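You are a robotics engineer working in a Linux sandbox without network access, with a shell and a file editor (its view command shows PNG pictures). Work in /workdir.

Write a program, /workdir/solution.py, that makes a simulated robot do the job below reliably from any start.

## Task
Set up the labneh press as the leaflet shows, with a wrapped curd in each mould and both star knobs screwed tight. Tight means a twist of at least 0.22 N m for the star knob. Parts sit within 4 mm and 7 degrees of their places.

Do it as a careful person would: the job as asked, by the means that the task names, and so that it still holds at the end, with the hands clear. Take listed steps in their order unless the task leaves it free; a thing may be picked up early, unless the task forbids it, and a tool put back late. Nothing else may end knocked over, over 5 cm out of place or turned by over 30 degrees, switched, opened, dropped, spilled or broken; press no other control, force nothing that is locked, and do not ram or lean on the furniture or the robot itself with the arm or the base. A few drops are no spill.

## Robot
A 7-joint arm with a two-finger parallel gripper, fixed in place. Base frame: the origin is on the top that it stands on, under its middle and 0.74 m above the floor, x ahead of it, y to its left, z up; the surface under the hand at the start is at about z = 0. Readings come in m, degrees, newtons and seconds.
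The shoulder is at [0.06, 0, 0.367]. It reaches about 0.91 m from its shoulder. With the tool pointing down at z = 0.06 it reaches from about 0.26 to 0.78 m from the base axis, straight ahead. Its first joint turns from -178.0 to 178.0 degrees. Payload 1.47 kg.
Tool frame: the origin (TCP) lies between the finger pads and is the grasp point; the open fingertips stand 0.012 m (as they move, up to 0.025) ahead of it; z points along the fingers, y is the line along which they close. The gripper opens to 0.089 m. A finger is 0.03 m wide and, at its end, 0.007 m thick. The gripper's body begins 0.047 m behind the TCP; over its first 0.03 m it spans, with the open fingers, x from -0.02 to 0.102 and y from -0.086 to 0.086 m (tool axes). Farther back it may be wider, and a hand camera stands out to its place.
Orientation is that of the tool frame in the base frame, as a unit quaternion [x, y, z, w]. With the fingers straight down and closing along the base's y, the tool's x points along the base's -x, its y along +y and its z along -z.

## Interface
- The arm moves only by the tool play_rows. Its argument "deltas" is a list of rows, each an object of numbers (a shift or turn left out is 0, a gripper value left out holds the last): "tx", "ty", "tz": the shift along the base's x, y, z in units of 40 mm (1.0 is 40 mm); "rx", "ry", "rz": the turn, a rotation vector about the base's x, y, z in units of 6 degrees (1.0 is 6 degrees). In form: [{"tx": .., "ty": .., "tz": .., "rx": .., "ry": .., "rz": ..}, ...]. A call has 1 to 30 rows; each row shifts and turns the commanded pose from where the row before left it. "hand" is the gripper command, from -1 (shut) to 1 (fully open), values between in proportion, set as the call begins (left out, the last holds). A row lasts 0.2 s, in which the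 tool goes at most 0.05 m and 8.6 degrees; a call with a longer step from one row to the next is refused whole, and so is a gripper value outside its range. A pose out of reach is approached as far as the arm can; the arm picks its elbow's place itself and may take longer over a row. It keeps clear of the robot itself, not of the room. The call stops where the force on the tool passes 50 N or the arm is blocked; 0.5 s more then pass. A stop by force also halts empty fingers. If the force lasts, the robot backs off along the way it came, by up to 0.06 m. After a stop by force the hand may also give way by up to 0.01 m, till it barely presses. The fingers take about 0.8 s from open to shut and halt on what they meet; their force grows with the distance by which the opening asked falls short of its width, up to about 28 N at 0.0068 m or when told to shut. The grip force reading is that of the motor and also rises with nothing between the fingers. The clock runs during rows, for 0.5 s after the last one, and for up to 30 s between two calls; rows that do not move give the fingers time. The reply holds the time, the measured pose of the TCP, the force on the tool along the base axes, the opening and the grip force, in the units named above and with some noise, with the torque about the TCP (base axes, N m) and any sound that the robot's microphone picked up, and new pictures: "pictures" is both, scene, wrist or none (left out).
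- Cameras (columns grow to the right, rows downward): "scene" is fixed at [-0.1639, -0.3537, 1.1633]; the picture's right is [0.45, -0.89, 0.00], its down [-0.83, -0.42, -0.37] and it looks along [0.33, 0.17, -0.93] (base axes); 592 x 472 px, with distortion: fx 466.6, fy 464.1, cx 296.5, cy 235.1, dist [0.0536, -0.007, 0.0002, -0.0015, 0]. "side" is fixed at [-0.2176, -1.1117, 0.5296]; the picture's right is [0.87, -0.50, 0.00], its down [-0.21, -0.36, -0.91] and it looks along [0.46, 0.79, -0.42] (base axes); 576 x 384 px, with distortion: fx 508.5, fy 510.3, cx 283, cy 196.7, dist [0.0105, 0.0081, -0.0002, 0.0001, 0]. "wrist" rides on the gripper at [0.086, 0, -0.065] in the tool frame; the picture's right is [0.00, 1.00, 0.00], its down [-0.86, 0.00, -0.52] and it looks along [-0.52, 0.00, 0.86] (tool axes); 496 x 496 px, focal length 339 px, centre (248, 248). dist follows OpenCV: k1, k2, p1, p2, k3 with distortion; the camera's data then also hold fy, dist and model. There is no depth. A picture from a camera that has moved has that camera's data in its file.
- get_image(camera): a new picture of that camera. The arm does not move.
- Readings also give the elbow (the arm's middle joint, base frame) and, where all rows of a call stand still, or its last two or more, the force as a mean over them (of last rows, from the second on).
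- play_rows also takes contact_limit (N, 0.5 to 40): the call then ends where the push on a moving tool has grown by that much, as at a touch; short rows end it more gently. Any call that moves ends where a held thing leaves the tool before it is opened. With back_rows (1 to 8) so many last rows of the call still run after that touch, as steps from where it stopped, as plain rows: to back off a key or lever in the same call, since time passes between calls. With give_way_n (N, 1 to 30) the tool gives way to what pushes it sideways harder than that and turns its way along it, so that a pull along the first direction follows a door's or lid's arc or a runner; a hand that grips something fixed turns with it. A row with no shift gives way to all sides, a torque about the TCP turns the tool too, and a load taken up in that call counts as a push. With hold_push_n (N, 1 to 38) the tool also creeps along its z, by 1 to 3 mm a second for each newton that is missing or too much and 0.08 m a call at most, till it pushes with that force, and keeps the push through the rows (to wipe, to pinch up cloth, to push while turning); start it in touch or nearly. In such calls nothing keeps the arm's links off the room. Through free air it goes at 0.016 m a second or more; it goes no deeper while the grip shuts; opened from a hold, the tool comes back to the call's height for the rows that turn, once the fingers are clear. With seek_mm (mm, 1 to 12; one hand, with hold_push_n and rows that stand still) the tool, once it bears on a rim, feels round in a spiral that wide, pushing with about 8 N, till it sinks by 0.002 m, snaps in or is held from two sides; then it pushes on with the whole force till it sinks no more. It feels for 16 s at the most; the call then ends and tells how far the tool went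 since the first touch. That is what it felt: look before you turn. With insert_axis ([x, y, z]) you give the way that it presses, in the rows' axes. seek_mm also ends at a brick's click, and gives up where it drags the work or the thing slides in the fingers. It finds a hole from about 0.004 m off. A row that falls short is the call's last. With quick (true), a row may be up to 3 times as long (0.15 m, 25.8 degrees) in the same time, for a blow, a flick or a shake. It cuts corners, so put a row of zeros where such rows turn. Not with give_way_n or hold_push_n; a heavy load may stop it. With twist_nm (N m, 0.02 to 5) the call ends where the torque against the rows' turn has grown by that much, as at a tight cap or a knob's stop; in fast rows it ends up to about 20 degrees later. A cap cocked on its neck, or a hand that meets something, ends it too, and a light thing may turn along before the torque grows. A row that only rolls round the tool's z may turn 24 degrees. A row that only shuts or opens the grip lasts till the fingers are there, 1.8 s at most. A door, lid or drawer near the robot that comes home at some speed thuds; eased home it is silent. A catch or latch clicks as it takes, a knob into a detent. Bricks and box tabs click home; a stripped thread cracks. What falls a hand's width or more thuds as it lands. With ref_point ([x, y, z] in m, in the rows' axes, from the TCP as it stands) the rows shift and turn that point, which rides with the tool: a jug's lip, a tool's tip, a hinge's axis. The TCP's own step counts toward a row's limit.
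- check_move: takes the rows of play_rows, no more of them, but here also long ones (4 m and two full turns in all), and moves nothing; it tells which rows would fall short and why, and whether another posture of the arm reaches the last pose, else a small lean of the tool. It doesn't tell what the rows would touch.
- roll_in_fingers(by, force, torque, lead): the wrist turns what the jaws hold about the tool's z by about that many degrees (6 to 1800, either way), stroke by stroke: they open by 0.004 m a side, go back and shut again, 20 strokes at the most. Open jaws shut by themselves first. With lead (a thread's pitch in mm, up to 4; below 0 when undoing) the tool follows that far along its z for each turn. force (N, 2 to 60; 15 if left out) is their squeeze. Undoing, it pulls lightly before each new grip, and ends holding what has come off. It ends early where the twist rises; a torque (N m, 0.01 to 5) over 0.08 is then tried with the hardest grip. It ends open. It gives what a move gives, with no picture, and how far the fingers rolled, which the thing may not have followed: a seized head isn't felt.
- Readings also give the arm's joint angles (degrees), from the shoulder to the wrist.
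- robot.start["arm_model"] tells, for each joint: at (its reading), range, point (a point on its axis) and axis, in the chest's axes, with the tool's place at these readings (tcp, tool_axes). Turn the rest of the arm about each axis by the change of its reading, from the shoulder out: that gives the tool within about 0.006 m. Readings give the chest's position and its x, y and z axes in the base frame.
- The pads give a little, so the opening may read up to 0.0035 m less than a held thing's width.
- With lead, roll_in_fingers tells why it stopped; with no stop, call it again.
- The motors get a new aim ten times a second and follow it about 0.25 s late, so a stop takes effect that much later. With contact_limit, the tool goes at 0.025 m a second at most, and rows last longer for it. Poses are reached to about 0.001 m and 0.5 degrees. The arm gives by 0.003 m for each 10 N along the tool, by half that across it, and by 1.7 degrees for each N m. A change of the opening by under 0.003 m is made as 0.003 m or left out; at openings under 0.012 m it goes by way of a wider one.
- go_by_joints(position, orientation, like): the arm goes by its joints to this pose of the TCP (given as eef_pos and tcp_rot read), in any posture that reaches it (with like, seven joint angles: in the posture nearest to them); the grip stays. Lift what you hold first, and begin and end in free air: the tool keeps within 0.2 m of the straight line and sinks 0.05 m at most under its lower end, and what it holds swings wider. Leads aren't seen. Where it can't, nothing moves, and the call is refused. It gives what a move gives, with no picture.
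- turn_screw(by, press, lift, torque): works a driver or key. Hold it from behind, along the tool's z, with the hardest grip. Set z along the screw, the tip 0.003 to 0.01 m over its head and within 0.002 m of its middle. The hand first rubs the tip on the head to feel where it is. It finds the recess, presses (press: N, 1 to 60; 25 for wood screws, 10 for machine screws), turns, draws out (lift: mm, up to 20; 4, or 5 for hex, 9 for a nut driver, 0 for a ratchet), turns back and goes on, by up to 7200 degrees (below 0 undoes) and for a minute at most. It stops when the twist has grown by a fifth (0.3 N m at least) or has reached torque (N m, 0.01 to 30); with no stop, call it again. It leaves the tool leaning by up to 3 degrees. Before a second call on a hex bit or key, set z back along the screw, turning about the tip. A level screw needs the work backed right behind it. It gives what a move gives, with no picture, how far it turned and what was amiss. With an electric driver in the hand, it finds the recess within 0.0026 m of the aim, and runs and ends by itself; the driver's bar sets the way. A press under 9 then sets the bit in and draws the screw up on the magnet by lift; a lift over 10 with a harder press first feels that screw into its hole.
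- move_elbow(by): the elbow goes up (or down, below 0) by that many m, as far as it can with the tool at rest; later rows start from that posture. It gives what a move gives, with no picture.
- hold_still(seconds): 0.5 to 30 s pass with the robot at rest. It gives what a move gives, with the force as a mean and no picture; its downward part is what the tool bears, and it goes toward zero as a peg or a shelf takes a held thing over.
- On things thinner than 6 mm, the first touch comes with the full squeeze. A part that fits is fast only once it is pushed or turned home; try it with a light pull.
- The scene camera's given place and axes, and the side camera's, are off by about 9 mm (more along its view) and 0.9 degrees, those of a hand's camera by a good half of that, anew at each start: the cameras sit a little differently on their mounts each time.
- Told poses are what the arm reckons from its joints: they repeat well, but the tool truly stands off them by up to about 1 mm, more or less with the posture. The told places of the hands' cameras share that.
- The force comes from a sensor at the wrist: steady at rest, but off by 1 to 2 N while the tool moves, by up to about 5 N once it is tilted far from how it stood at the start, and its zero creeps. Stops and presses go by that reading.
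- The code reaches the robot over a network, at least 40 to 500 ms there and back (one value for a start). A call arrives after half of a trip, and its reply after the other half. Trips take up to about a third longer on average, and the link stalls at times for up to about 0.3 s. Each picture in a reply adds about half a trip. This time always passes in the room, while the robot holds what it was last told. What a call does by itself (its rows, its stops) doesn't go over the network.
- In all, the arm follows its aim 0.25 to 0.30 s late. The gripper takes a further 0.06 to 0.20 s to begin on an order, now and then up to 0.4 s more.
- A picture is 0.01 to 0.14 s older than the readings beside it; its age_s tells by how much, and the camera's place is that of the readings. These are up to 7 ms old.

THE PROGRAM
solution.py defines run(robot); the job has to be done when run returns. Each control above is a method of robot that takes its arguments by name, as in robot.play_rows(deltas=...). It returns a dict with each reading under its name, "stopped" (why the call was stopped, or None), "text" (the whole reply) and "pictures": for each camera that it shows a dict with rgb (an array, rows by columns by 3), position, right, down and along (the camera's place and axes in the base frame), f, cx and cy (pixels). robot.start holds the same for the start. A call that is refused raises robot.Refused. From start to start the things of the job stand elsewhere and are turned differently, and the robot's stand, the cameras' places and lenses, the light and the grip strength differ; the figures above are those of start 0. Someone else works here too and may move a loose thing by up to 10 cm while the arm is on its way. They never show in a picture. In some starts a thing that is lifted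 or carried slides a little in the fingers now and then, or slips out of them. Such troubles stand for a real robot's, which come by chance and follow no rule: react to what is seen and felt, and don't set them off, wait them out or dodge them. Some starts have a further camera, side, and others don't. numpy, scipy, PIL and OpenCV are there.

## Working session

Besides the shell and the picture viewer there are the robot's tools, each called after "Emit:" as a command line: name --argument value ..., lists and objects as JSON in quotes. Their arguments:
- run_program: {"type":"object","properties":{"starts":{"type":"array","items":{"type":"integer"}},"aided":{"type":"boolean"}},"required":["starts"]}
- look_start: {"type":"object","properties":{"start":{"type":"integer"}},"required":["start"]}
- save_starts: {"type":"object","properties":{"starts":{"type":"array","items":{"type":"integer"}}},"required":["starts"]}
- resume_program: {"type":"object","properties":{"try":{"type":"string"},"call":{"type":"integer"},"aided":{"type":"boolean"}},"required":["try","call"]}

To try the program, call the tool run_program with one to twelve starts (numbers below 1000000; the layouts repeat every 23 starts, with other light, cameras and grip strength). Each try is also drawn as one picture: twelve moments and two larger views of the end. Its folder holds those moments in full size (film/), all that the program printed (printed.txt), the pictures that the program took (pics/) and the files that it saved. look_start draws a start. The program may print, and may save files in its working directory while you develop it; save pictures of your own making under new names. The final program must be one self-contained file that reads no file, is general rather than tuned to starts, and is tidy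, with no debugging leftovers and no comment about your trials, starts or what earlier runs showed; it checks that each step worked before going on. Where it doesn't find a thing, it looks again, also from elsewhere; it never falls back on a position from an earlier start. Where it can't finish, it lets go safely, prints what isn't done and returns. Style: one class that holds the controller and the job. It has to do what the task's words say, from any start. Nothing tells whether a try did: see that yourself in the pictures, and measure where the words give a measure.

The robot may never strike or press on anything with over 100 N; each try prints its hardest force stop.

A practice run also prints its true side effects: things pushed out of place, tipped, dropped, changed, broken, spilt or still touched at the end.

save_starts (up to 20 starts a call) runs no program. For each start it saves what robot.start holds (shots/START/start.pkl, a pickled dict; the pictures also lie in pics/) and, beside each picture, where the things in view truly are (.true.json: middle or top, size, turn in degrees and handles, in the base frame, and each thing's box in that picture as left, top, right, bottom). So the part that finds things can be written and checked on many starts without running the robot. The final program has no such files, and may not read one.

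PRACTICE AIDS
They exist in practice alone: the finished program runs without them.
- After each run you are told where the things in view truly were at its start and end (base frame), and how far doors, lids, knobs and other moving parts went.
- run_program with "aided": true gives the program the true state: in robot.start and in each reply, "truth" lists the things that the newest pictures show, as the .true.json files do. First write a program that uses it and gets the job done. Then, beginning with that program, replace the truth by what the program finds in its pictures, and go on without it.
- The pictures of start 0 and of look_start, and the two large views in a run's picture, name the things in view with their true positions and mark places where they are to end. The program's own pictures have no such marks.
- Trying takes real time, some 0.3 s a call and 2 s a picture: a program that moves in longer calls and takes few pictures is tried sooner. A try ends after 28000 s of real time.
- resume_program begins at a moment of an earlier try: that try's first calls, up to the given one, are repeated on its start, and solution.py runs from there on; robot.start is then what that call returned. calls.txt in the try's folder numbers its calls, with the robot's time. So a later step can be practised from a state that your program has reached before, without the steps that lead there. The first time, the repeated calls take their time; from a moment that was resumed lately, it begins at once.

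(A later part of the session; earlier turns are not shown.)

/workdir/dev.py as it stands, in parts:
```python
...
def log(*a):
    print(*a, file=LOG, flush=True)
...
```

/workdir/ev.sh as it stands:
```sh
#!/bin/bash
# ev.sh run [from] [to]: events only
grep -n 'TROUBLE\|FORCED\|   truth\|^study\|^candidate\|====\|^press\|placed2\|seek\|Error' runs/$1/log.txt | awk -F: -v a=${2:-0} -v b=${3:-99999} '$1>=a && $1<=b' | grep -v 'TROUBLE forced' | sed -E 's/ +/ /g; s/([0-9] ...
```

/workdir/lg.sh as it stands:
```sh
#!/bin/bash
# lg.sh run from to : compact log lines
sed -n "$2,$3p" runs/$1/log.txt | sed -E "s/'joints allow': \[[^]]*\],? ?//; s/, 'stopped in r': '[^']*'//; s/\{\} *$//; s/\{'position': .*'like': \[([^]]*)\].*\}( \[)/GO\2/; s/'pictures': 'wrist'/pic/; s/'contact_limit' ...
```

```bash
cd /workdir; cat > xs.py <<'EOF'
import glob,sys,collections
N=collections.Counter();C=collections.Counter()
for f in sorted(glob.glob(f'runs/{sys.argv[1]}_*/log.txt')):
    n=0
    for l in open(f):
        if l.startswith('X '):
            w=l.split(); n+=1
            for k in (('tip',w[1]),('last',w[2]),('up',w[3]),('run',f[9:17]),(w[1],w[2])): N[k]+=1; C[k]+=int(w[4])
            if int(w[4]): print(f[9:17],n,l.strip())
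        if 'TIPPED' in l: print(f,l)
for k in sorted(N): print(k,C[k],N[k])
EOF
python3 xs.py 033; grep '^X' runs/033_start93/log.txt | head -24
```

```text
start147 11 X 0.012 0.0467 0.0 1 -45.5 [-0.7  0.3] 50.1/0.1/0.1 45.2/0.9/1.3 45.2/1.2/1.3
start147 12 X 0.024 0.0451 0.001 1 -34.8 [ 0.3 -0.2] 52.0/0.1/0.1 48.0/0.5/0.3 46.4/1.5/-0.1L 46.0/0.8/-0.2
start147 15 X 0.018 0.0467 0.001 1 -43.4 [-0.4  0.7] 50.1/0.1/0.1 45.2/0.9/0.9 45.6/0.8/1.2
start147 24 X 0.018 0.0451 0.001 1 -43.3 [-0.2  0.1] 51.6/0.0/0.2 48.4/0.5/0.3 45.2/0.6/0.2L 45.2/0.4/-0.2
start147 25 X 0.018 0.0451 0.0 1 -38.2 [-0.2  0.7] 51.2/0.0/0.2 48.0/0.1/0.3 43.6/1.8/1.2 43.6/1.1/1.0
start147 28 X 0.024 0.0451 0.001 1 -41.8 [ 0.5 -0.2] 51.2/0.1/0.3 48.0/0.1/0.1 45.6/0.0/0.2L 45.6/0.6/-0.1
start147 34 X 0.018 0.0451 0.0 1 -39.5 [0.6 0.9] 51.2/0.4/0.3 48.4/0.5/0.1 45.6/0.1/-0.1L 45.6/0.3/-0.1
start147 41 X 0.018 0.0451 0.001 1 -36.2 [-0.6 -0.1] 51.2/0.1/0.1 48.4/0.1/0.1 45.2/0.2/-0.6L 45.2/0.6/0.0
start147 54 X 0.024 0.0451 0.001 1 -32.4 [-1.6 -0.4] 51.2/0.1/0.1 48.0/0.1/0.1 43.6/1.1/0.3 43.6/1.2/0.6
start147 55 X 0.024 0.0451 0.0 1 -43.5 [ 0.1 -0.4] 51.6/0.0/0.2 48.4/0.2/0.3 45.6/0.3/-0.4L 45.2/0.5/-0.1
start147 64 X 0.029 0.0451 0.0 1 -34.5 [-0.1  0.3] 51.2/0.0/0.5 48.0/0.4/0.5 45.2/0.1/-0.1 45.6/0.9/0.0L
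start147 71 X 0.029 0.0451 0.001 1 -40.7 [-0.9  0.7] 51.2/0.1/0.6 48.0/0.1/0.7 45.2/1.0/-0.1L 45.2/0.8/0.2
start155 1 X 0.029 0.0467 0.001 1 -48.3 [0.4 0.8] 49.9/0.1/-0.2 46.7/0.4/-0.1L 47.1/0.5/-0.1
start155 2 X 0.018 0.0451 0.0 1 -39.7 [-0.8  0.5] 50.8/0.1/0.0 48.1/0.2/0.1 46.5/3.8/0.2L 45.3/1.3/0.4
start155 5 X 0.029 0.0451 0.0 1 -31.6 [0.7 0.3] 52.0/0.1/-0.5 48.1/0.2/-0.3 46.0/1.4/-0.7L 46.0/1.2/0.0
start155 8 X 0.018 0.0451 0.0 1 -31.1 [0.7 0.1] 51.3/0.0/-0.4 48.3/0.1/-0.4 45.5/1.0/0.1L 45.5/0.8/0.5
start155 12 X 0.018 0.0451 0.001 1 -38.7 [-1.  -0.1] 52.0/0.1/-0.3 48.1/0.3/0.0 46.0/0.0/-0.8L 45.5/1.1/0.1
start155 13 X 0.029 0.0467 0.0 1 -31.3 [-0.3  1.3] 49.7/0.1/-0.7 44.9/1.2/0.4 44.9/1.2/0.5
start155 17 X 0.029 0.0451 0.001 1 -46.1 [-0.1  0. ] 51.5/0.1/0.0 48.3/0.0/0.0 46.0/2.6/-0.9L 45.3/0.5/0.0
start155 19 X 0.029 0.0451 0.0 1 -41.5 [ 0.7 -0.2] 51.3/0.1/-0.5 48.1/0.4/-0.4 43.9/8.8/1.7 46.0/0.7/-0.8L
start155 20 X 0.012 0.0467 0.0 1 -30.1 [-1.2 -0.9] 49.9/0.4/-0.1 46.5/0.1/-0.8L 46.5/0.8/-0.6
start155 22 X 0.012 0.0467 0.001 1 -35.5 [ 0. -0.] 49.7/0.4/-0.3 46.7/0.5/-0.7L 46.7/0.4/-0.8
start155 29 X 0.018 0.0467 0.0 1 -38.4 [-0.6 -0.4] 49.9/0.0/-0.1 46.7/0.1/-0.4L 47.1/0.4/-0.4
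start155 31 X 0.018 0.0467 0.001 1 -36.4 [-0.  -0.3] 49.7/0.1/-0.4 44.9/0.5/0.2 44.9/1.8/0.6
start155 38 X 0.029 0.0467 0.0 1 -37.2 [0.4 0.7] 49.9/0.0/-0.3 43.7/0.0/-0.4 46.7/0.3/-1.0L
start155 40 X 0.024 0.0467 0.0 1 -36.7 [0.4 0.3] 49.9/0.1/-0.5 47.1/0.0/-0.6 47.1/0.2/-0.8L
start155 51 X 0.012 0.0467 0.001 1 -32.2 [-0.3  0.9] 49.9/0.1/0.1 46.7/0.1/-0.1L 47.1/0.6/-0.2
start155 70 X 0.018 0.0467 0.0 1 -33.9 [0.1 0.3] 49.7/0.0/-0.1 46.7/0.3/0.3L 46.7/0.7/-0.1
start67/ 1 X 0.012 0.0467 0.001 1 -46.6 [-0.   0.9] 55.6/9.6/14.4 51.6/7.7/11.0 51.6/7.7/10.8
start67/ 3 X 0.012 0.0467 0.0 1 -48.3 [ 0.4 -0.8] 53.6/5.4/5.2 51.6/9.2/15.0 51.6/8.0/14.4
start67/ 4 X 0.024 0.0451 0.0 1 -43.4 [ 0.3 -0.2] 53.6/0.9/3.5 50.8/1.3/4.2 47.3/1.6/4.1 47.3/1.5/4.1
runs/033_start67/log.txt TIPPED

start93/ 2 X 0.012 0.0467 0.0 1 0.5 [0.7 0.3] 49.8/0.7/0.6 46.0/13.0/2.9 47.1/0.5/0.0L
start93/ 3 X 0.018 0.0451 0.001 1 -8.5 [-0.1  0.1] 51.3/0.1/0.2 48.3/0.4/0.2 46.0/1.7/0.5L 45.6/0.4/0.2
start93/ 6 X 0.018 0.0451 0.0 1 -8.6 [-0.   0.3] 51.3/0.1/0.1 48.3/0.1/0.5 40.3/9.6/0.6 44.5/3.0/0.8L
start93/ 7 X 0.024 0.0467 0.0 1 -14.5 [-0.2 -0.1] 50.2/0.1/0.1 48.6/0.8/0.4 47.1/1.5/-0.1L
start93/ 9 X 0.018 0.0467 0.001 1 -5.3 [ 0.5 -0.3] 50.2/0.0/0.2 47.1/0.1/-0.7L 47.1/0.5/-0.3
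start93/ 11 X 0.012 0.0451 0.0 1 -6.8 [-1.2 -0.3] 51.3/0.2/0.1 48.3/0.3/0.3 39.1/8.4/0.1 45.6/1.5/0.2L
start93/ 12 X 0.018 0.0467 0.0 1 -10.6 [0.1 0.8] 49.8/0.1/0.5 46.7/0.3/-0.2 46.7/1.0/-0.3L
start93/ 13 X 0.029 0.0467 0.001 1 -3.6 [0.3 0.1] 49.8/0.2/0.0 46.7/0.3/-0.5L 46.7/0.7/0.0
start93/ 15 X 0.012 0.0451 0.0 1 -13.8 [-0.5  0.4] 51.3/0.1/0.3 48.3/0.8/0.7 47.1/1.0/0.0 46.0/1.0/-0.2L
start93/ 16 X 0.024 0.0467 0.001 1 -9.7 [ 0.2 -0.6] 50.2/0.0/0.1 46.7/0.3/0.2L 47.1/0.4/-0.4
start93/ 18 X 0.029 0.0451 0.001 1 -15.6 [-0.8 -1. ] 51.3/0.0/0.0 48.3/0.2/0.2 45.6/0.6/-0.4L 45.6/1.1/-0.3
start93/ 19 X 0.018 0.0467 0.0 1 -13.1 [-0.6 -0.6] 50.2/0.5/0.2 46.7/0.1/0.1L 47.1/0.2/-0.3
start93/ 20 X 0.012 0.0451 0.001 1 -12.9 [-0.9  0.8] 51.3/0.0/0.0 47.9/0.1/0.1 47.5/1.8/0.0L 45.2/0.7/0.4
start93/ 21 X 0.012 0.0451 0.0 1 -0.9 [0.1 0.1] 51.3/0.0/0.0 48.3/0.7/0.1 45.6/0.8/-0.1L 45.6/1.2/-0.3
start93/ 23 X 0.024 0.0467 0.0 1 -5.9 [-0.2  0.3] 50.2/0.1/0.1 50.2/0.3/-0.2 46.7/0.8/-0.1L
start93/ 26 X 0.029 0.0451 0.0 1 -1.9 [0.1 0.4] 51.7/0.1/0.0 48.6/0.4/0.1 54.7/0.0/0.2L 45.2/2.4/2.1
start93/ 28 X 0.018 0.0451 0.001 1 -1.8 [-0.1 -0.3] 51.3/0.1/-0.1 48.3/0.5/0.2 46.4/2.5/0.0L 46.7/4.1/0.0L
start93/ 29 X 0.024 0.0451 0.001 1 -16.8 [ 0.6 -0.2] 50.9/0.1/0.1 47.9/0.4/0.4 45.6/0.8/0.3L 45.6/1.3/0.0
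start93/ 35 X 0.024 0.0467 0.001 1 2.3 [ 0.7 -0.4] 49.8/0.0/0.2 47.1/0.9/0.7L 47.1/1.1/0.4
start93/ 36 X 0.012 0.0467 0.001 1 -11.2 [-0.7  0.2] 50.2/0.1/0.3 46.4/0.2/0.2L 46.7/0.5/-0.2
start93/ 37 X 0.018 0.0451 0.001 1 -1.3 [-0.4  0.3] 51.7/0.0/0.1 48.6/0.1/0.2 47.5/4.2/0.2L 45.2/1.7/0.9
start93/ 45 X 0.029 0.0451 0.001 1 2.6 [-1.   0.7] 51.3/0.1/0.2 48.3/0.9/0.4 46.4/1.0/-0.2L 54.0/1.3/0.2
start93/ 46 X 0.029 0.0451 0.0 1 -1.9 [ 1.6 -0.4] 50.9/0.0/0.2 48.3/0.0/0.7 45.6/1.5/-0.1L 45.6/1.1/0.0
start93/ 49 X 0.024 0.0451 0.001 1 -3.8 [0.6 0.2] 51.7/0.1/0.3 48.6/0.3/0.6 47.1/5.2/0.2L 45.2/1.8/1.1
start93/ 51 X 0.029 0.0451 0.001 1 -5.5 [-0.2  0.7] 51.7/0.1/0.0 48.3/0.4/0.1 46.0/0.7/-0.3L 46.0/1.2/-0.5
start93/ 52 X 0.024 0.0467 0.0 1 -15.5 [ 0.7 -0.9] 49.8/0.0/0.1 46.0/0.0/0.0 47.1/1.0/0.4L
start93/ 53 X 0.024 0.0467 0.0 1 -2.3 [ 0.  -0.3] 50.2/0.0/0.2 47.1/0.3/-0.1L 47.5/0.6/-0.1
start93/ 55 X 0.024 0.0451 0.0 1 -16.6 [ 0.2 -1.1] 51.7/0.1/0.2 48.6/0.1/0.4 41.4/0.1/0.3 46.7/4.2/0.3L
start93/ 60 X 0.024 0.0467 0.0 1 -4.9 [-1.   0.4] 50.2/0.0/0.3 47.9/0.1/-0.4 47.5/2.3/-0.4L
start93/ 61 X 0.024 0.0467 0.0 1 -8.3 [1.2 1.3] 50.2/0.1/0.3 46.4/0.1/0.3L 46.7/0.8/0.0
start93/ 64 X 0.012 0.0451 0.001 1 -11.6 [-0.4 -1. ] 50.9/0.0/0.3 47.9/0.1/0.5 46.4/1.7/0.2L 45.6/0.8/0.6L
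start93/ 66 X 0.012 0.0467 0.001 1 -5.5 [-0.  0.] 50.2/0.2/0.4 47.1/0.7/-0.5L 46.7/0.3/0.0
start93/ 71 X 0.018 0.0451 0.0 1 -4.9 [-0.5 -0.2] 51.3/0.0/0.2 48.3/0.4/0.5 41.0/0.0/0.2 46.0/2.6/0.2L
start93/ 73 X 0.024 0.0451 0.001 1 -1.3 [-0.3 -0.4] 51.7/0.0/0.3 48.6/0.6/0.4 47.5/3.9/0.2L 45.2/1.3/0.8
('0.012', '0.0451') 5 24
('0.012', '0.0467') 9 26
('0.018', '0.0451') 12 29
('0.018', '0.0467') 7 25
('0.024', '0.0451') 9 33
('0.024', '0.0467') 9 32
('0.029', '0.0451') 10 31
('0.029', '0.0467') 4 24
('last', '0.0451') 36 117
('last', '0.0467') 29 107
('run', 'start147') 12 71
('run', 'start155') 16 76
('run', 'start67/') 3 4
('run', 'start93/') 34 73
('tip', '0.012') 14 50
('tip', '0.018') 19 54
('tip', '0.024') 18 65
('tip', '0.029') 14 55
('up', '0.0') 34 119
('up', '0.001') 31 105
X 0.024 0.0451 0.001 0 -13.8 [-1.   1.3] 52.1/0.2/0.2 47.9/0.4/0.3 44.8/2.1/0.4 44.8/1.1/0.4
X 0.012 0.0467 0.0 1 0.5 [0.7 0.3] 49.8/0.7/0.6 46.0/13.0/2.9 47.1/0.5/0.0L
X 0.018 0.0451 0.001 1 -8.5 [-0.1  0.1] 51.3/0.1/0.2 48.3/0.4/0.2 46.0/1.7/0.5L 45.6/0.4/0.2
X 0.012 0.0467 0.001 0 -13.2 [-0.1  0.7] 49.8/0.0/0.2 46.7/0.7/0.2 46.7/0.9/0.2
X 0.024 0.0451 0.0 0 -8.2 [-0.9 -0.3] 51.7/0.1/0.0 48.6/0.2/0.2 45.6/0.9/0.7 45.2/1.6/0.9
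X 0.018 0.0451 0.0 1 -8.6 [-0.   0.3] 51.3/0.1/0.1 48.3/0.1/0.5 40.3/9.6/0.6 44.5/3.0/0.8L
X 0.024 0.0467 0.0 1 -14.5 [-0.2 -0.1] 50.2/0.1/0.1 48.6/0.8/0.4 47.1/1.5/-0.1L
X 0.024 0.0467 0.0 0 0.9 [0.1 1. ] 50.2/0.5/0.3 46.0/1.1/1.3 46.0/0.6/1.3
X 0.018 0.0467 0.001 1 -5.3 [ 0.5 -0.3] 50.2/0.0/0.2 47.1/0.1/-0.7L 47.1/0.5/-0.3
X 0.018 0.0467 0.0 0 -10.0 [-0.1 -0.5] 50.2/0.0/0.0 47.1/0.5/0.3 47.1/0.4/0.4
X 0.012 0.0451 0.0 1 -6.8 [-1.2 -0.3] 51.3/0.2/0.1 48.3/0.3/0.3 39.1/8.4/0.1 45.6/1.5/0.2L
X 0.018 0.0467 0.0 1 -10.6 [0.1 0.8] 49.8/0.1/0.5 46.7/0.3/-0.2 46.7/1.0/-0.3L
X 0.029 0.0467 0.001 1 -3.6 [0.3 0.1] 49.8/0.2/0.0 46.7/0.3/-0.5L 46.7/0.7/0.0
X 0.024 0.0451 0.001 0 -6.5 [-0.5 -1. ] 51.7/0.1/0.0 48.6/0.9/0.2 45.2/1.0/0.1 45.2/0.1/-0.1
X 0.012 0.0451 0.0 1 -13.8 [-0.5  0.4] 51.3/0.1/0.3 48.3/0.8/0.7 47.1/1.0/0.0 46.0/1.0/-0.2L
X 0.024 0.0467 0.001 1 -9.7 [ 0.2 -0.6] 50.2/0.0/0.1 46.7/0.3/0.2L 47.1/0.4/-0.4
X 0.029 0.0451 0.001 0 -0.7 [-1.7 -0.9] 51.3/0.0/0.1 48.3/0.3/0.4 44.5/1.5/0.0 44.5/1.7/0.2
X 0.029 0.0451 0.001 1 -15.6 [-0.8 -1. ] 51.3/0.0/0.0 48.3/0.2/0.2 45.6/0.6/-0.4L 45.6/1.1/-0.3
X 0.018 0.0467 0.0 1 -13.1 [-0.6 -0.6] 50.2/0.5/0.2 46.7/0.1/0.1L 47.1/0.2/-0.3
X 0.012 0.0451 0.001 1 -12.9 [-0.9  0.8] 51.3/0.0/0.0 47.9/0.1/0.1 47.5/1.8/0.0L 45.2/0.7/0.4
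X 0.012 0.0451 0.0 1 -0.9 [0.1 0.1] 51.3/0.0/0.0 48.3/0.7/0.1 45.6/0.8/-0.1L 45.6/1.2/-0.3
X 0.029 0.0467 0.001 0 1.6 [ 1.  -0.6] 49.8/0.2/0.0 46.7/0.0/-0.3 46.7/0.1/-0.3
X 0.024 0.0467 0.0 1 -5.9 [-0.2  0.3] 50.2/0.1/0.1 50.2/0.3/-0.2 46.7/0.8/-0.1L
X 0.024 0.0467 0.001 0 -12.3 [-0.  -0.5] 49.8/0.1/0.0 47.1/0.5/-0.1 47.1/0.3/-0.4
```

```bash
cd /workdir && grep "pictures" runs/033_start147/log.txt | sed -E 's/.*(t[0-9]+) .*\} (\[[^]]*\]).*/\1 \2/' | tr '\n' ' '; echo; ./lg.sh 033_start147 1 14; ./lg.sh 033_start67 1 14; ./ev.sh 032_start147 300 480; ./lg.sh 032_start147 326 372 170
```

```text
t8 [0.3926, -0.2388, 0.107] t46 [0.3925, -0.24, 0.0476] t88 [0.3324, -0.2639, 0.0476] t96 [0.274, -0.2593, 0.0358] t106 [0.2628, -0.2471, 0.0477] t129 [0.2614, -0.2465, 0.0424] t171 [0.262, -0.2467, 0.0468] t201 [0.2619, -0.2466, 0.0423] t210 [0.2608, -0.245, 0.0413] t234 [0.2615, -0.2459, 0.0476] t252 [0.2606, -0.2468, 0.0482] t284 [0.2604, -0.246, 0.0409] t293 [0.2613, -0.2473, 0.0412] t331 [0.2605, -0.2475, 0.0407] t341 [0.2597, -0.247, 0.0425] t370 [0.2596, -0.2493, 0.0421] t406 [0.2579, -0.2491, 0.0365] t436 [0.2567, -0.2505, 0.0488] t445 [0.2569, -0.2509, 0.047] t480 [0.2585, -0.2506, 0.0478] t511 [0.2585, -0.2512, 0.0522] t519 [0.2562, -0.2529, 0.0424] t558 [0.2556, -0.2533, 0.0416] 
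 #2 t6 play24 [0.3925 -0.2387 0.107] F [-0.1 -0.3 0.0] g 0.0888 0.0 q [-64 17 26 141 -18 25 19] 
 #3 t7 play1 {hand 0.39} [0.3926 -0.2388 0.107] F [0.0 -0.2 -0.3] g 0.062 0.0 q [-64 17 26 141 -18 25 19] 
 #4 t8 play1 {pic} [0.3926 -0.2388 0.107] F [-0.1 -0.4 0.0] g 0.062 0.1 q [-64 17 26 141 -18 25 19] 
 #5 t11 play9 [0.3937 -0.2379 0.047] F [0.0 -0.2 -0.2] g 0.062 0.1 q [-56 28 16 139 -28 16 26] 
 #6 t12 play1 {hand 0.15} [0.3938 -0.2379 0.0471] F [0.0 -0.3 -0.2] g 0.052 0.1 q [-56 28 16 139 -28 16 26] 
 #7 t14 play1 {hand 0.08} [0.3938 -0.2379 0.047] F [0.1 -0.2 0.0] g 0.048 0.1 q [-56 28 16 139 -28 16 26] 
 #8 t15 play1 {'hand': np.float64(0.0134)} [0.3938 -0.2379 0.047] F [0.0 -0.4 -0.1] g 0.0449 0.0 q [-56 28 16 139 -28 16 26] 
 #9 t16 play1 [0.3938 -0.2379 0.047] F [-0.1 -0.2 -0.1] g 0.0449 0.0 q [-56 28 16 139 -28 16 26] 
X 0.024 0.0451 0.0 0 -41.3 [0.7 0.6] 52.0/0.1/-0.2 48.0/0.1/0.0 44.9/0.0/-0.1 44.9/0.0/-0.1
 #10 t17 play1 {hand 0.30} [0.3938 -0.2379 0.047] F [0.1 -0.3 0.0] g 0.058 0.0 q [-56 28 16 139 -28 16 26] 
 #11 t19 play4 [0.3938 -0.2398 0.0418] F [0.0 -0.2 0.1] g 0.058 0.1 q [-58 29 17 138 -31 16 25] 
 #12 t20 play1 {hand 0.15} [0.3939 -0.2398 0.0418] F [0.1 -0.2 0.1] g 0.052 0.0 q [-58 29 17 138 -31 16 25] 
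 #13 t21 play1 {hand 0.08} [0.3938 -0.2398 0.0417] F [0.1 -0.3 -0.1] g 0.048 0.0 q [-58 29 17 138 -31 16 25] 
 #14 t23 play1 {'hand': np.float64(0.0134)} [0.3938 -0.2398 0.0417] F [0.1 0.0 0.1] g 0.0449 0.0 q [-58 29 17 138 -31 16 25] 
 #2 t6 play27 [0.253 -0.1892 0.2709] F [0.0 0.2 0.1] g 0.0888 0.0 q [-77 -44 31 158 24 63 -20] 
 #3 t8 go_b0 GO [0.2544 -0.1911 0.2789] F [-0.2 0.2 0.1] g 0.0888 0.0 q [-44 -38 0 158 0 60 0] 
 #4 t9 play2 [0.2544 -0.191 0.2791] F [-0.3 0.2 0.3] g 0.0888 0.0 q [-45 -38 0 158 0 60 0] 
 #6 t12 play9 [0.2295 -0.1653 0.1073] F [-0.1 0.0 0.0] g 0.0888 0.1 q [-45 -11 1 176 0 15 6] 
 #7 t13 play1 {hand 0.39} [0.2295 -0.1653 0.1073] F [0.0 0.1 0.2] g 0.0619 0.1 q [-45 -11 1 176 0 15 6] 
 #8 t14 play1 {pic} [0.2295 -0.1653 0.1073] F [0.1 0.0 0.1] g 0.0619 0.1 q [-45 -11 1 176 0 15 6] 
 #9 t17 play13 [0.1839 -0.2195 0.0365] F [-2.6 -1.5 4.7] g 0.0648 2.4 q [-60 17 1 169 3 -6 -16] 
 #10 t23 play1 {hand 0.12} [0.1864 -0.2186 0.0396] F [1.4 3.8 14.4] g 0.0556 9.6 q [-62 16 2 169 2 -5 -16] 
 #11 t25 play4 {'hand': np.float64(0.0494)} [0.1866 -0.2187 0.0397] F [2.4 3.4 11.0] g 0.0516 7.7 q [-62 16 2 169 2 -5 -16] 
 #12 t26 play1 [0.1865 -0.2188 0.0397] F [2.0 3.2 10.8] g 0.0516 7.7 q [-62 16 2 169 2 -5 -16] 
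X 0.012 0.0467 0.001 1 -46.6 [-0. 0.9] 55.6/9.6/14.4 51.6/7.7/11.0 51.6/7.7/10.8
 #13 t28 play1 {hand 0.30} [0.187 -0.2188 0.0416] F [1.0 1.0 2.4] g 0.0604 0.1 q [-62 15 2 169 2 -4 -16] 
 #14 t29 play1 {pic} [0.187 -0.2188 0.0416] F [1.1 0.9 2.2] g 0.0604 0.1 q [-62 15 2 169 2 -4 -16] 
 #15 t31 play5 [0.1785 -0.2302 0.0478] F [-0.2 1.3 2.7] g 0.0595 0.1 q [-61 13 0 169 4 -2 -14] 
345:placed2 curd [0.260 0.122 0.032] yaw 57.4 tilt 0.0 q 0.53 err [-0.9 3. -0.5] T 0
346:TROUBLE the curd does not sit in its place
347: truth [([0.261 0.119 0.053] 0) ([0.228 0.184 0.053] 0)] tool [0.304 0.136 0.186 ]
361:press base [ 0.244 0.150 -0. ] yaw 117.5 tilt 0.0 q 0.68 err [0. 0.3 0.5] T 0
363:candidate curd [0.259 0.122 0.032] yaw 57.4 tilt 0.0 q 1.00 err [-1.2 3.1 -0.4] T 0
373:study curd [0.260 0.113 0.030] yaw 57.4 tilt 13.9 q 0.63 err [-0.6 -0.4 -2.9] T 0
388:TROUBLE the curd is not in the fingers
389: truth [([0.259 0.119 0.053] 0) ([0.227 0.185 0.053] 0)] tool [0.260 0.126 0.076]
403:press base [ 0.244 0.150 -0. ] yaw 117.5 tilt 0.0 q 0.70 err [0.2 0.3 0.5] T 0
405:candidate curd [0.260 0.114 0.030] yaw 57.4 tilt 13.9 q 1.00 err [ 1.6 -0.2 -2.9] T 0
415:study curd [0.253 0.120 0.030] yaw 56.7 tilt 13.2 q 0.58 err [-1.6 -0.3 -3.4] T 0
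416:==== install plunger
450:==== install plunger
 #223 t447 play4 [0.2632 0.1168 0.1348] F [0.1 -0.3 -0.5] g 0.0396 1.7 q [11 -22 27 175 22 27 -12] 
 #224 t450 play11 {cl: 5} [0.2627 0.1164 0.1129] F [0.1 -0.4 -0.3] g 0.0396 2.2 q [10 -14 28 176 22 18 -12] 
 contact [-0.72 -0.68 0.26]
 stepped [-0.72 -0.68 0.26] 0.2
 #225 t452 play1 {hand 0.35} [0.2637 0.1171 0.1131] F [0.0 -0.3 0.5] g 0.0601 0.1 q [10 -14 28 176 22 18 -11] 
 #226 t454 play6 [0.2633 0.117 0.1621] F [0.0 -0.3 0.5] g 0.0601 0.0 q [12 -31 25 175 22 36 -12] 
 #227 t455 play1 {pic} [0.2632 0.117 0.1619] F [-0.1 -0.2 0.5] g 0.0601 0.1 q [12 -31 25 175 22 36 -12] 
view 54
placed curd [0.2607 0.122 0.0325] yaw 57.4 tilt 0.0 q 0.66 err [-0.3 3. -0.5] true tilt 0 yaw 162.0
 placed change [-2.31 5.14 0. ]
 #229 t461 play13 [0.2795 0.0981 0.1919] F [0.0 0.2 0.4] g 0.0605 0.0 q [-4 -40 35 171 30 48 43] 
 #230 t462 play1 {pic} [0.2795 0.0981 0.1918] F [-0.1 0.0 0.4] g 0.0605 0.0 q [-4 -40 34 171 30 48 43] 
view 55
 #232 t468 play24 [0.2616 0.1422 0.1916] F [0.2 -0.2 0.4] g 0.0605 0.0 q [27 -33 10 171 8 42 -70] 
 #233 t469 play1 {pic} [0.2616 0.1422 0.1916] F [0.0 -0.1 0.4] g 0.0605 0.0 q [27 -33 10 171 8 42 -70] 
view 56
 #235 t473 play15 [0.3044 0.1361 0.186] F [0.3 0.2 0.2] g 0.0601 0.0 q [8 -16 22 157 8 48 -7] 
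 #236 t474 play1 {pic} [0.3043 0.1361 0.186] F [0.4 0.2 0.2] g 0.0601 0.0 q [8 -16 22 157 8 48 -7] 
view 57
placed2 curd [0.2601 0.122 0.0325] yaw 57.4 tilt 0.0 q 0.53 err [-0.9 3. -0.5] true tilt 0 yaw 162.0
TROUBLE the curd does not sit in its place
 truth [([0.261 0.119 0.053] 0) ([0.228 0.184 0.053] 0)] tool [0.3043 0.1361 0.186 ]
 #238 t476 play4 [0.3043 0.1361 0.186] F [0.2 0.0 0.1] g 0.0601 0.0 q [8 -16 22 157 8 48 -7] 
 #239 t478 play7 {cl: 12} [0.304 0.1359 0.2058] F [0.3 -0.1 0.1] g 0.0605 0.0 q [6 -20 24 156 9 53 -8] 
 #240 check row 10 (row 10: joint 2 4 at its end (1 is at the shoulder); short by 0.015 m and 0.0 degrees; another posture of the arm reaches the last pose)
 #241 check row 14 (row 14: joint 2 4 at its end (1 is at the shoulder); short by 0.012 m and 0.0 degrees; another posture of the arm reaches the last pose)
 #243 t483 play14 [0.3347 0.0924 0.2806] F [0.0 -0.4 0.5] g 0.0605 0.0 q [-6 -37 23 155 16 60 36] 
 #244 t484 play1 {pic} [0.3347 0.0924 0.2805] F [0.1 -0.3 0.5] g 0.0605 0.0 q [-6 -37 23 155 16 60 36] 
view 58
 #246 t490 play24 [0.2128 0.2525 0.2811] F [0.0 -0.2 0.2] g 0.0605 0.1 q [40 -34 18 154 12 59 -60] 
 #247 t491 play1 {pic} [0.2128 0.2525 0.2811] F [0.1 -0.1 0.3] g 0.0605 0.1 q [40 -34 18 154 12 59 -60] 
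view 59
 #249 t495 play15 [0.362 0.2424 0.2576] F [0.2 -0.1 0.3] g 0.0605 0.1 q [18 -3 21 131 1 62 -2] 
 #250 t496 play1 {pic} [0.3624 0.2414 0.2574] F [0.1 -0.1 0.2] g 0.0605 0.0 q [18 -3 21 131 1 62 -2] 
view 60
press base [ 0.244 0.1503 -0. ] yaw 117.5 tilt 0.0 q 0.68 err [0. 0.3 0.5] true tilt 0 yaw -63.0
 #251 t498 play1 {hand 1.0} [0.3624 0.2414 0.2574] F [0.3 -0.2 0.1] g 0.0888 0.0 q [18 -3 21 131 1 62 -2] 
candidate curd [0.2598 0.1221 0.0326] yaw 57.4 tilt 0.0 q 1.00 err [-1.2 3.1 -0.4] true tilt 0 yaw 162.0
 #253 t504 play16 [0.2927 0.0914 0.2059] F [0.1 -0.1 0.2] g 0.0888 0.0 q [6 -36 18 169 14 47 49] 
 #254 t506 play1 {pic} [0.2927 0.0914 0.2058] F [-0.1 -0.2 0.3] g 0.0888 0.0 q [6 -36 18 169 14 47 49] 
view 61
 #256 t512 play24 [0.2539 0.1675 0.2063] F [0.2 -0.5 0.3] g 0.0888 0.0 q [42 -33 -2 168 -1 45 -60] 
 #257 t513 play1 {pic} [0.2539 0.1675 0.2062] F [0.0 -0.3 0.4] g 0.0888 0.0 q [42 -33 -2 168 -1 45 -60] 
view 62
 #259 t517 play15 [0.3221 0.1558 0.1951] F [0.2 -0.3 0.2] g 0.0888 0.1 q [26 -11 5 152 2 50 -2] 
 #260 t518 play1 {pic} [0.3221 0.1558 0.1951] F [0.0 -0.2 0.6] g 0.0888 0.1 q [26 -11 5 152 2 50 -2] 
view 63
```

```bash
cd /workdir && ./ev.sh 032_start93 280 900 | head -60
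```

```text
286:TROUBLE the curd has slipped from the fingers
287: truth [([0.192 -0.16 0.053] 0) ([0.333 -0.441 0.026] 20)] tool [ 0.334 -0.450 0.051]
308:study curd [ 0.502 -0.235 0. ] yaw 30.0 tilt 0.0 q 0.65 err [0.4 0.6 0. ] T 0
327:TROUBLE the curd is not in the fingers
328: truth [([0.192 -0.16 0.053] 0) ([0.502 -0.236 0.02] 0)] tool [ 0.502 -0.236 0.046]
341:candidate curd [ 0.502 -0.236 -0. ] yaw -0.0 tilt 0.0 q 0.38 err [ 0.1 -0.1 -0. ] T 0
351:study curd [ 0.502 -0.235 0. ] yaw 0.5 tilt 0.0 q 0.32 err [0.2 0.4 0. ] T 0
380:candidate curd [ 0.501 -0.237 -0. ] yaw -0.0 tilt 0.0 q 0.40 err [-0.5 -1.3 -0. ] T 0
390:study curd [ 0.502 -0.235 0. ] yaw 0.0 tilt 0.0 q 0.37 err [0.2 0.3 0. ] T 0
400:candidate curd [ 0.303 -0.280 0.060] yaw 34.3 tilt 63.4 q 0.03 err [ 98.5 -132.9 16. ] T 0
410:candidate curd [ 0.179 -0.220 0.066 ] yaw 25.3 tilt 56.1 q 0.45 err [ -9.9 -77.3 24.2] T 0
420:study curd [ 0.176 -0.233 0.054] yaw 28.9 tilt 17.3 q 0.40 err [-10.7 -76.5 20.2] T 0
430:candidate curd [ 0.382 -0.131 0.030] yaw 29.3 tilt 19.2 q 0.00 err [-113.2 106.7 29.8] T 0
443:candidate curd [ 0.453 -0.005 0.002] yaw 30.0 tilt 4.1 q 0.00 err [-48.3 231.5 2.7] T 0
471:candidate curd [ 0.503 -0.234 -0. ] yaw -0.0 tilt 0.0 q 0.41 err [ 1.1 1.4 -0. ] T 0
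482:study curd [ 0.502 -0.235 0. ] yaw 0.1 tilt 0.0 q 0.25 err [0.1 0.2 0. ] T 0
510:candidate curd [ 0.503 -0.233 -0. ] yaw 0.0 tilt 0.0 q 0.48 err [ 1.5 2.3 -0. ] T 0
520:study curd [ 0.502 -0.236 0. ] yaw 0.4 tilt 0.0 q 0.32 err [ 0. -0. 0.] T 0
540:TROUBLE the curd is not in the fingers
541: truth [([0.192 -0.16 0.053] 0) ([0.502 -0.236 0.02] 0)] tool [ 0.193 -0.249 0.098]
553:press base [ 0.186 -0.199 0. ] yaw 83.8 tilt 0.0 q 0.73 err [-0.8 -0.3 0.5] T 0
555:candidate curd [ 0.180 -0.242 0.054] yaw 28.9 tilt 17.3 q 1.00 err [ -6.2 -85.3 20.2] T 0
565:study curd [ 0.168 -0.233 0.063] yaw 32.4 tilt 39.2 q 0.39 err [-11.8 -76.4 26.2] T 0
608:candidate curd [ 0.501 -0.237 -0. ] yaw -0.0 tilt 0.0 q 0.42 err [-0.7 -1.4 -0. ] T 0
618:study curd [ 0.502 -0.235 0. ] yaw 0.0 tilt 0.0 q 0.36 err [0.3 0.3 0. ] T 0
628:candidate curd [ 0.184 -0.241 0.053] yaw 26.2 tilt 16.0 q 0.47 err [-10. -76.3 19.6] T 0
638:study curd [ 0.176 -0.232 0.053] yaw 26.4 tilt 17.2 q 0.43 err [-10.9 -76.5 19.7] T 0
648:candidate curd [ 0.304 -0.299 0.057] yaw 28.6 tilt 51.0 q 0.03 err [ 101.2 -128.4 17.5] T 0
660:candidate curd [ 0.271 -0.137 0.073] yaw 39.0 tilt 93.5 q 0.19 err [76.2 2.7 19.6] T 0
670:study curd [ 0.241 -0.142 0.029] yaw 34.7 tilt 12.1 q 0.25 err [47.6 21.6 -3.9] T 0
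680:candidate curd [ 0.118 -0.435 0.052] yaw 29.2 tilt 99.6 q 0.00 err [ -79.8 -294.5 -3.8] T 0
709:candidate curd [ 0.502 -0.236 -0. ] yaw 0.0 tilt 0.0 q 0.36 err [ 0.5 -0.7 -0. ] T 0
720:study curd [ 0.502 -0.235 0. ] yaw 0.7 tilt 0.0 q 0.30 err [0.2 0.4 0. ] T 0
748:candidate curd [ 0.503 -0.233 -0. ] yaw 0.0 tilt 0.0 q 0.47 err [ 1.6 2.5 -0. ] T 0
758:study curd [ 0.502 -0.235 0. ] yaw 0.0 tilt 0.0 q 0.33 err [0.1 0.1 0. ] T 0
766:TROUBLE the fingers do not get down to the curd
767: truth [([0.192 -0.16 0.053] 0) ([0.502 -0.236 0.02] 0)] tool [ 0.192 -0.249 0.102]
779:press base [ 0.186 -0.199 0. ] yaw 83.8 tilt 0.0 q 0.73 err [-1. -0.1 0.5] T 0
781:candidate curd [ 0.180 -0.239 0.053] yaw 26.4 tilt 17.2 q 1.00 err [ -7.2 -83.2 19.7] T 0
791:study curd [ 0.185 -0.244 0.055] yaw 23.9 tilt 18.6 q 0.38 err [ -9.7 -78.5 21.1] T 0
831:candidate curd [ 0.501 -0.237 -0. ] yaw -0.0 tilt 0.0 q 0.38 err [-0.6 -1.3 -0. ] T 0
841:study curd [ 0.502 -0.235 0. ] yaw -0.3 tilt 0.0 q 0.28 err [0. 0.4 0. ] T 0
851:candidate curd [ 0.184 -0.240 0.053] yaw 24.1 tilt 15.5 q 0.48 err [-10.1 -76. 19.6] T 0
861:study curd [ 0.182 -0.244 0.055 ] yaw 25.7 tilt 15.8 q 0.37 err [ -8.9 -78.9 21.2] T 0
871:candidate curd [ 0.302 -0.298 0.055] yaw 26.4 tilt 45.6 q 0.03 err [ 100.6 -128.2 16.6] T 0
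883:candidate curd [ 0.252 -0.159 0.054] yaw 29.1 tilt 43.2 q 0.19 err [74.4 3. 16.4] T 0
893:study curd [ 0.238 -0.138 0.030] yaw 25.1 tilt 12.9 q 0.27 err [50.7 21.8 -3.1] T 0
```

```bash
cd /workdir && cat moved.py; for r in 032_start94 032_start158; do echo $r; python3 moved.py $r 'press base' | head -30; done
```

```text
import pickle,glob,sys,numpy as np
run,name=sys.argv[1],sys.argv[2];prev=None
for f in sorted(glob.glob(f'runs/{run}/v*.pkl')):
    T=pickle.load(open(f,'rb'))['truth'] or [];T=T['things'] if isinstance(T,dict) else T
    for o in T:
        if name in o['name']:
            c=np.r_[o['centre'],o['yaw']/1000]
            if prev is None or abs(c-prev).max()>.0019: print(f[-8:-4],o['centre'],o['yaw'],o['tilt'])
            prev=c
032_start94
v001 [0.126, -0.252, 0.072] -43.0 0
v099 [0.121, -0.246, 0.072] -43.0 0
v101 [0.118, -0.242, 0.072] -44.0 0
v121 [0.12, -0.266, 0.072] -35.0 0
032_start158
v001 [0.143, -0.31, 0.072] 89.0 0
v101 [0.154, -0.314, 0.072] 83.0 0
```

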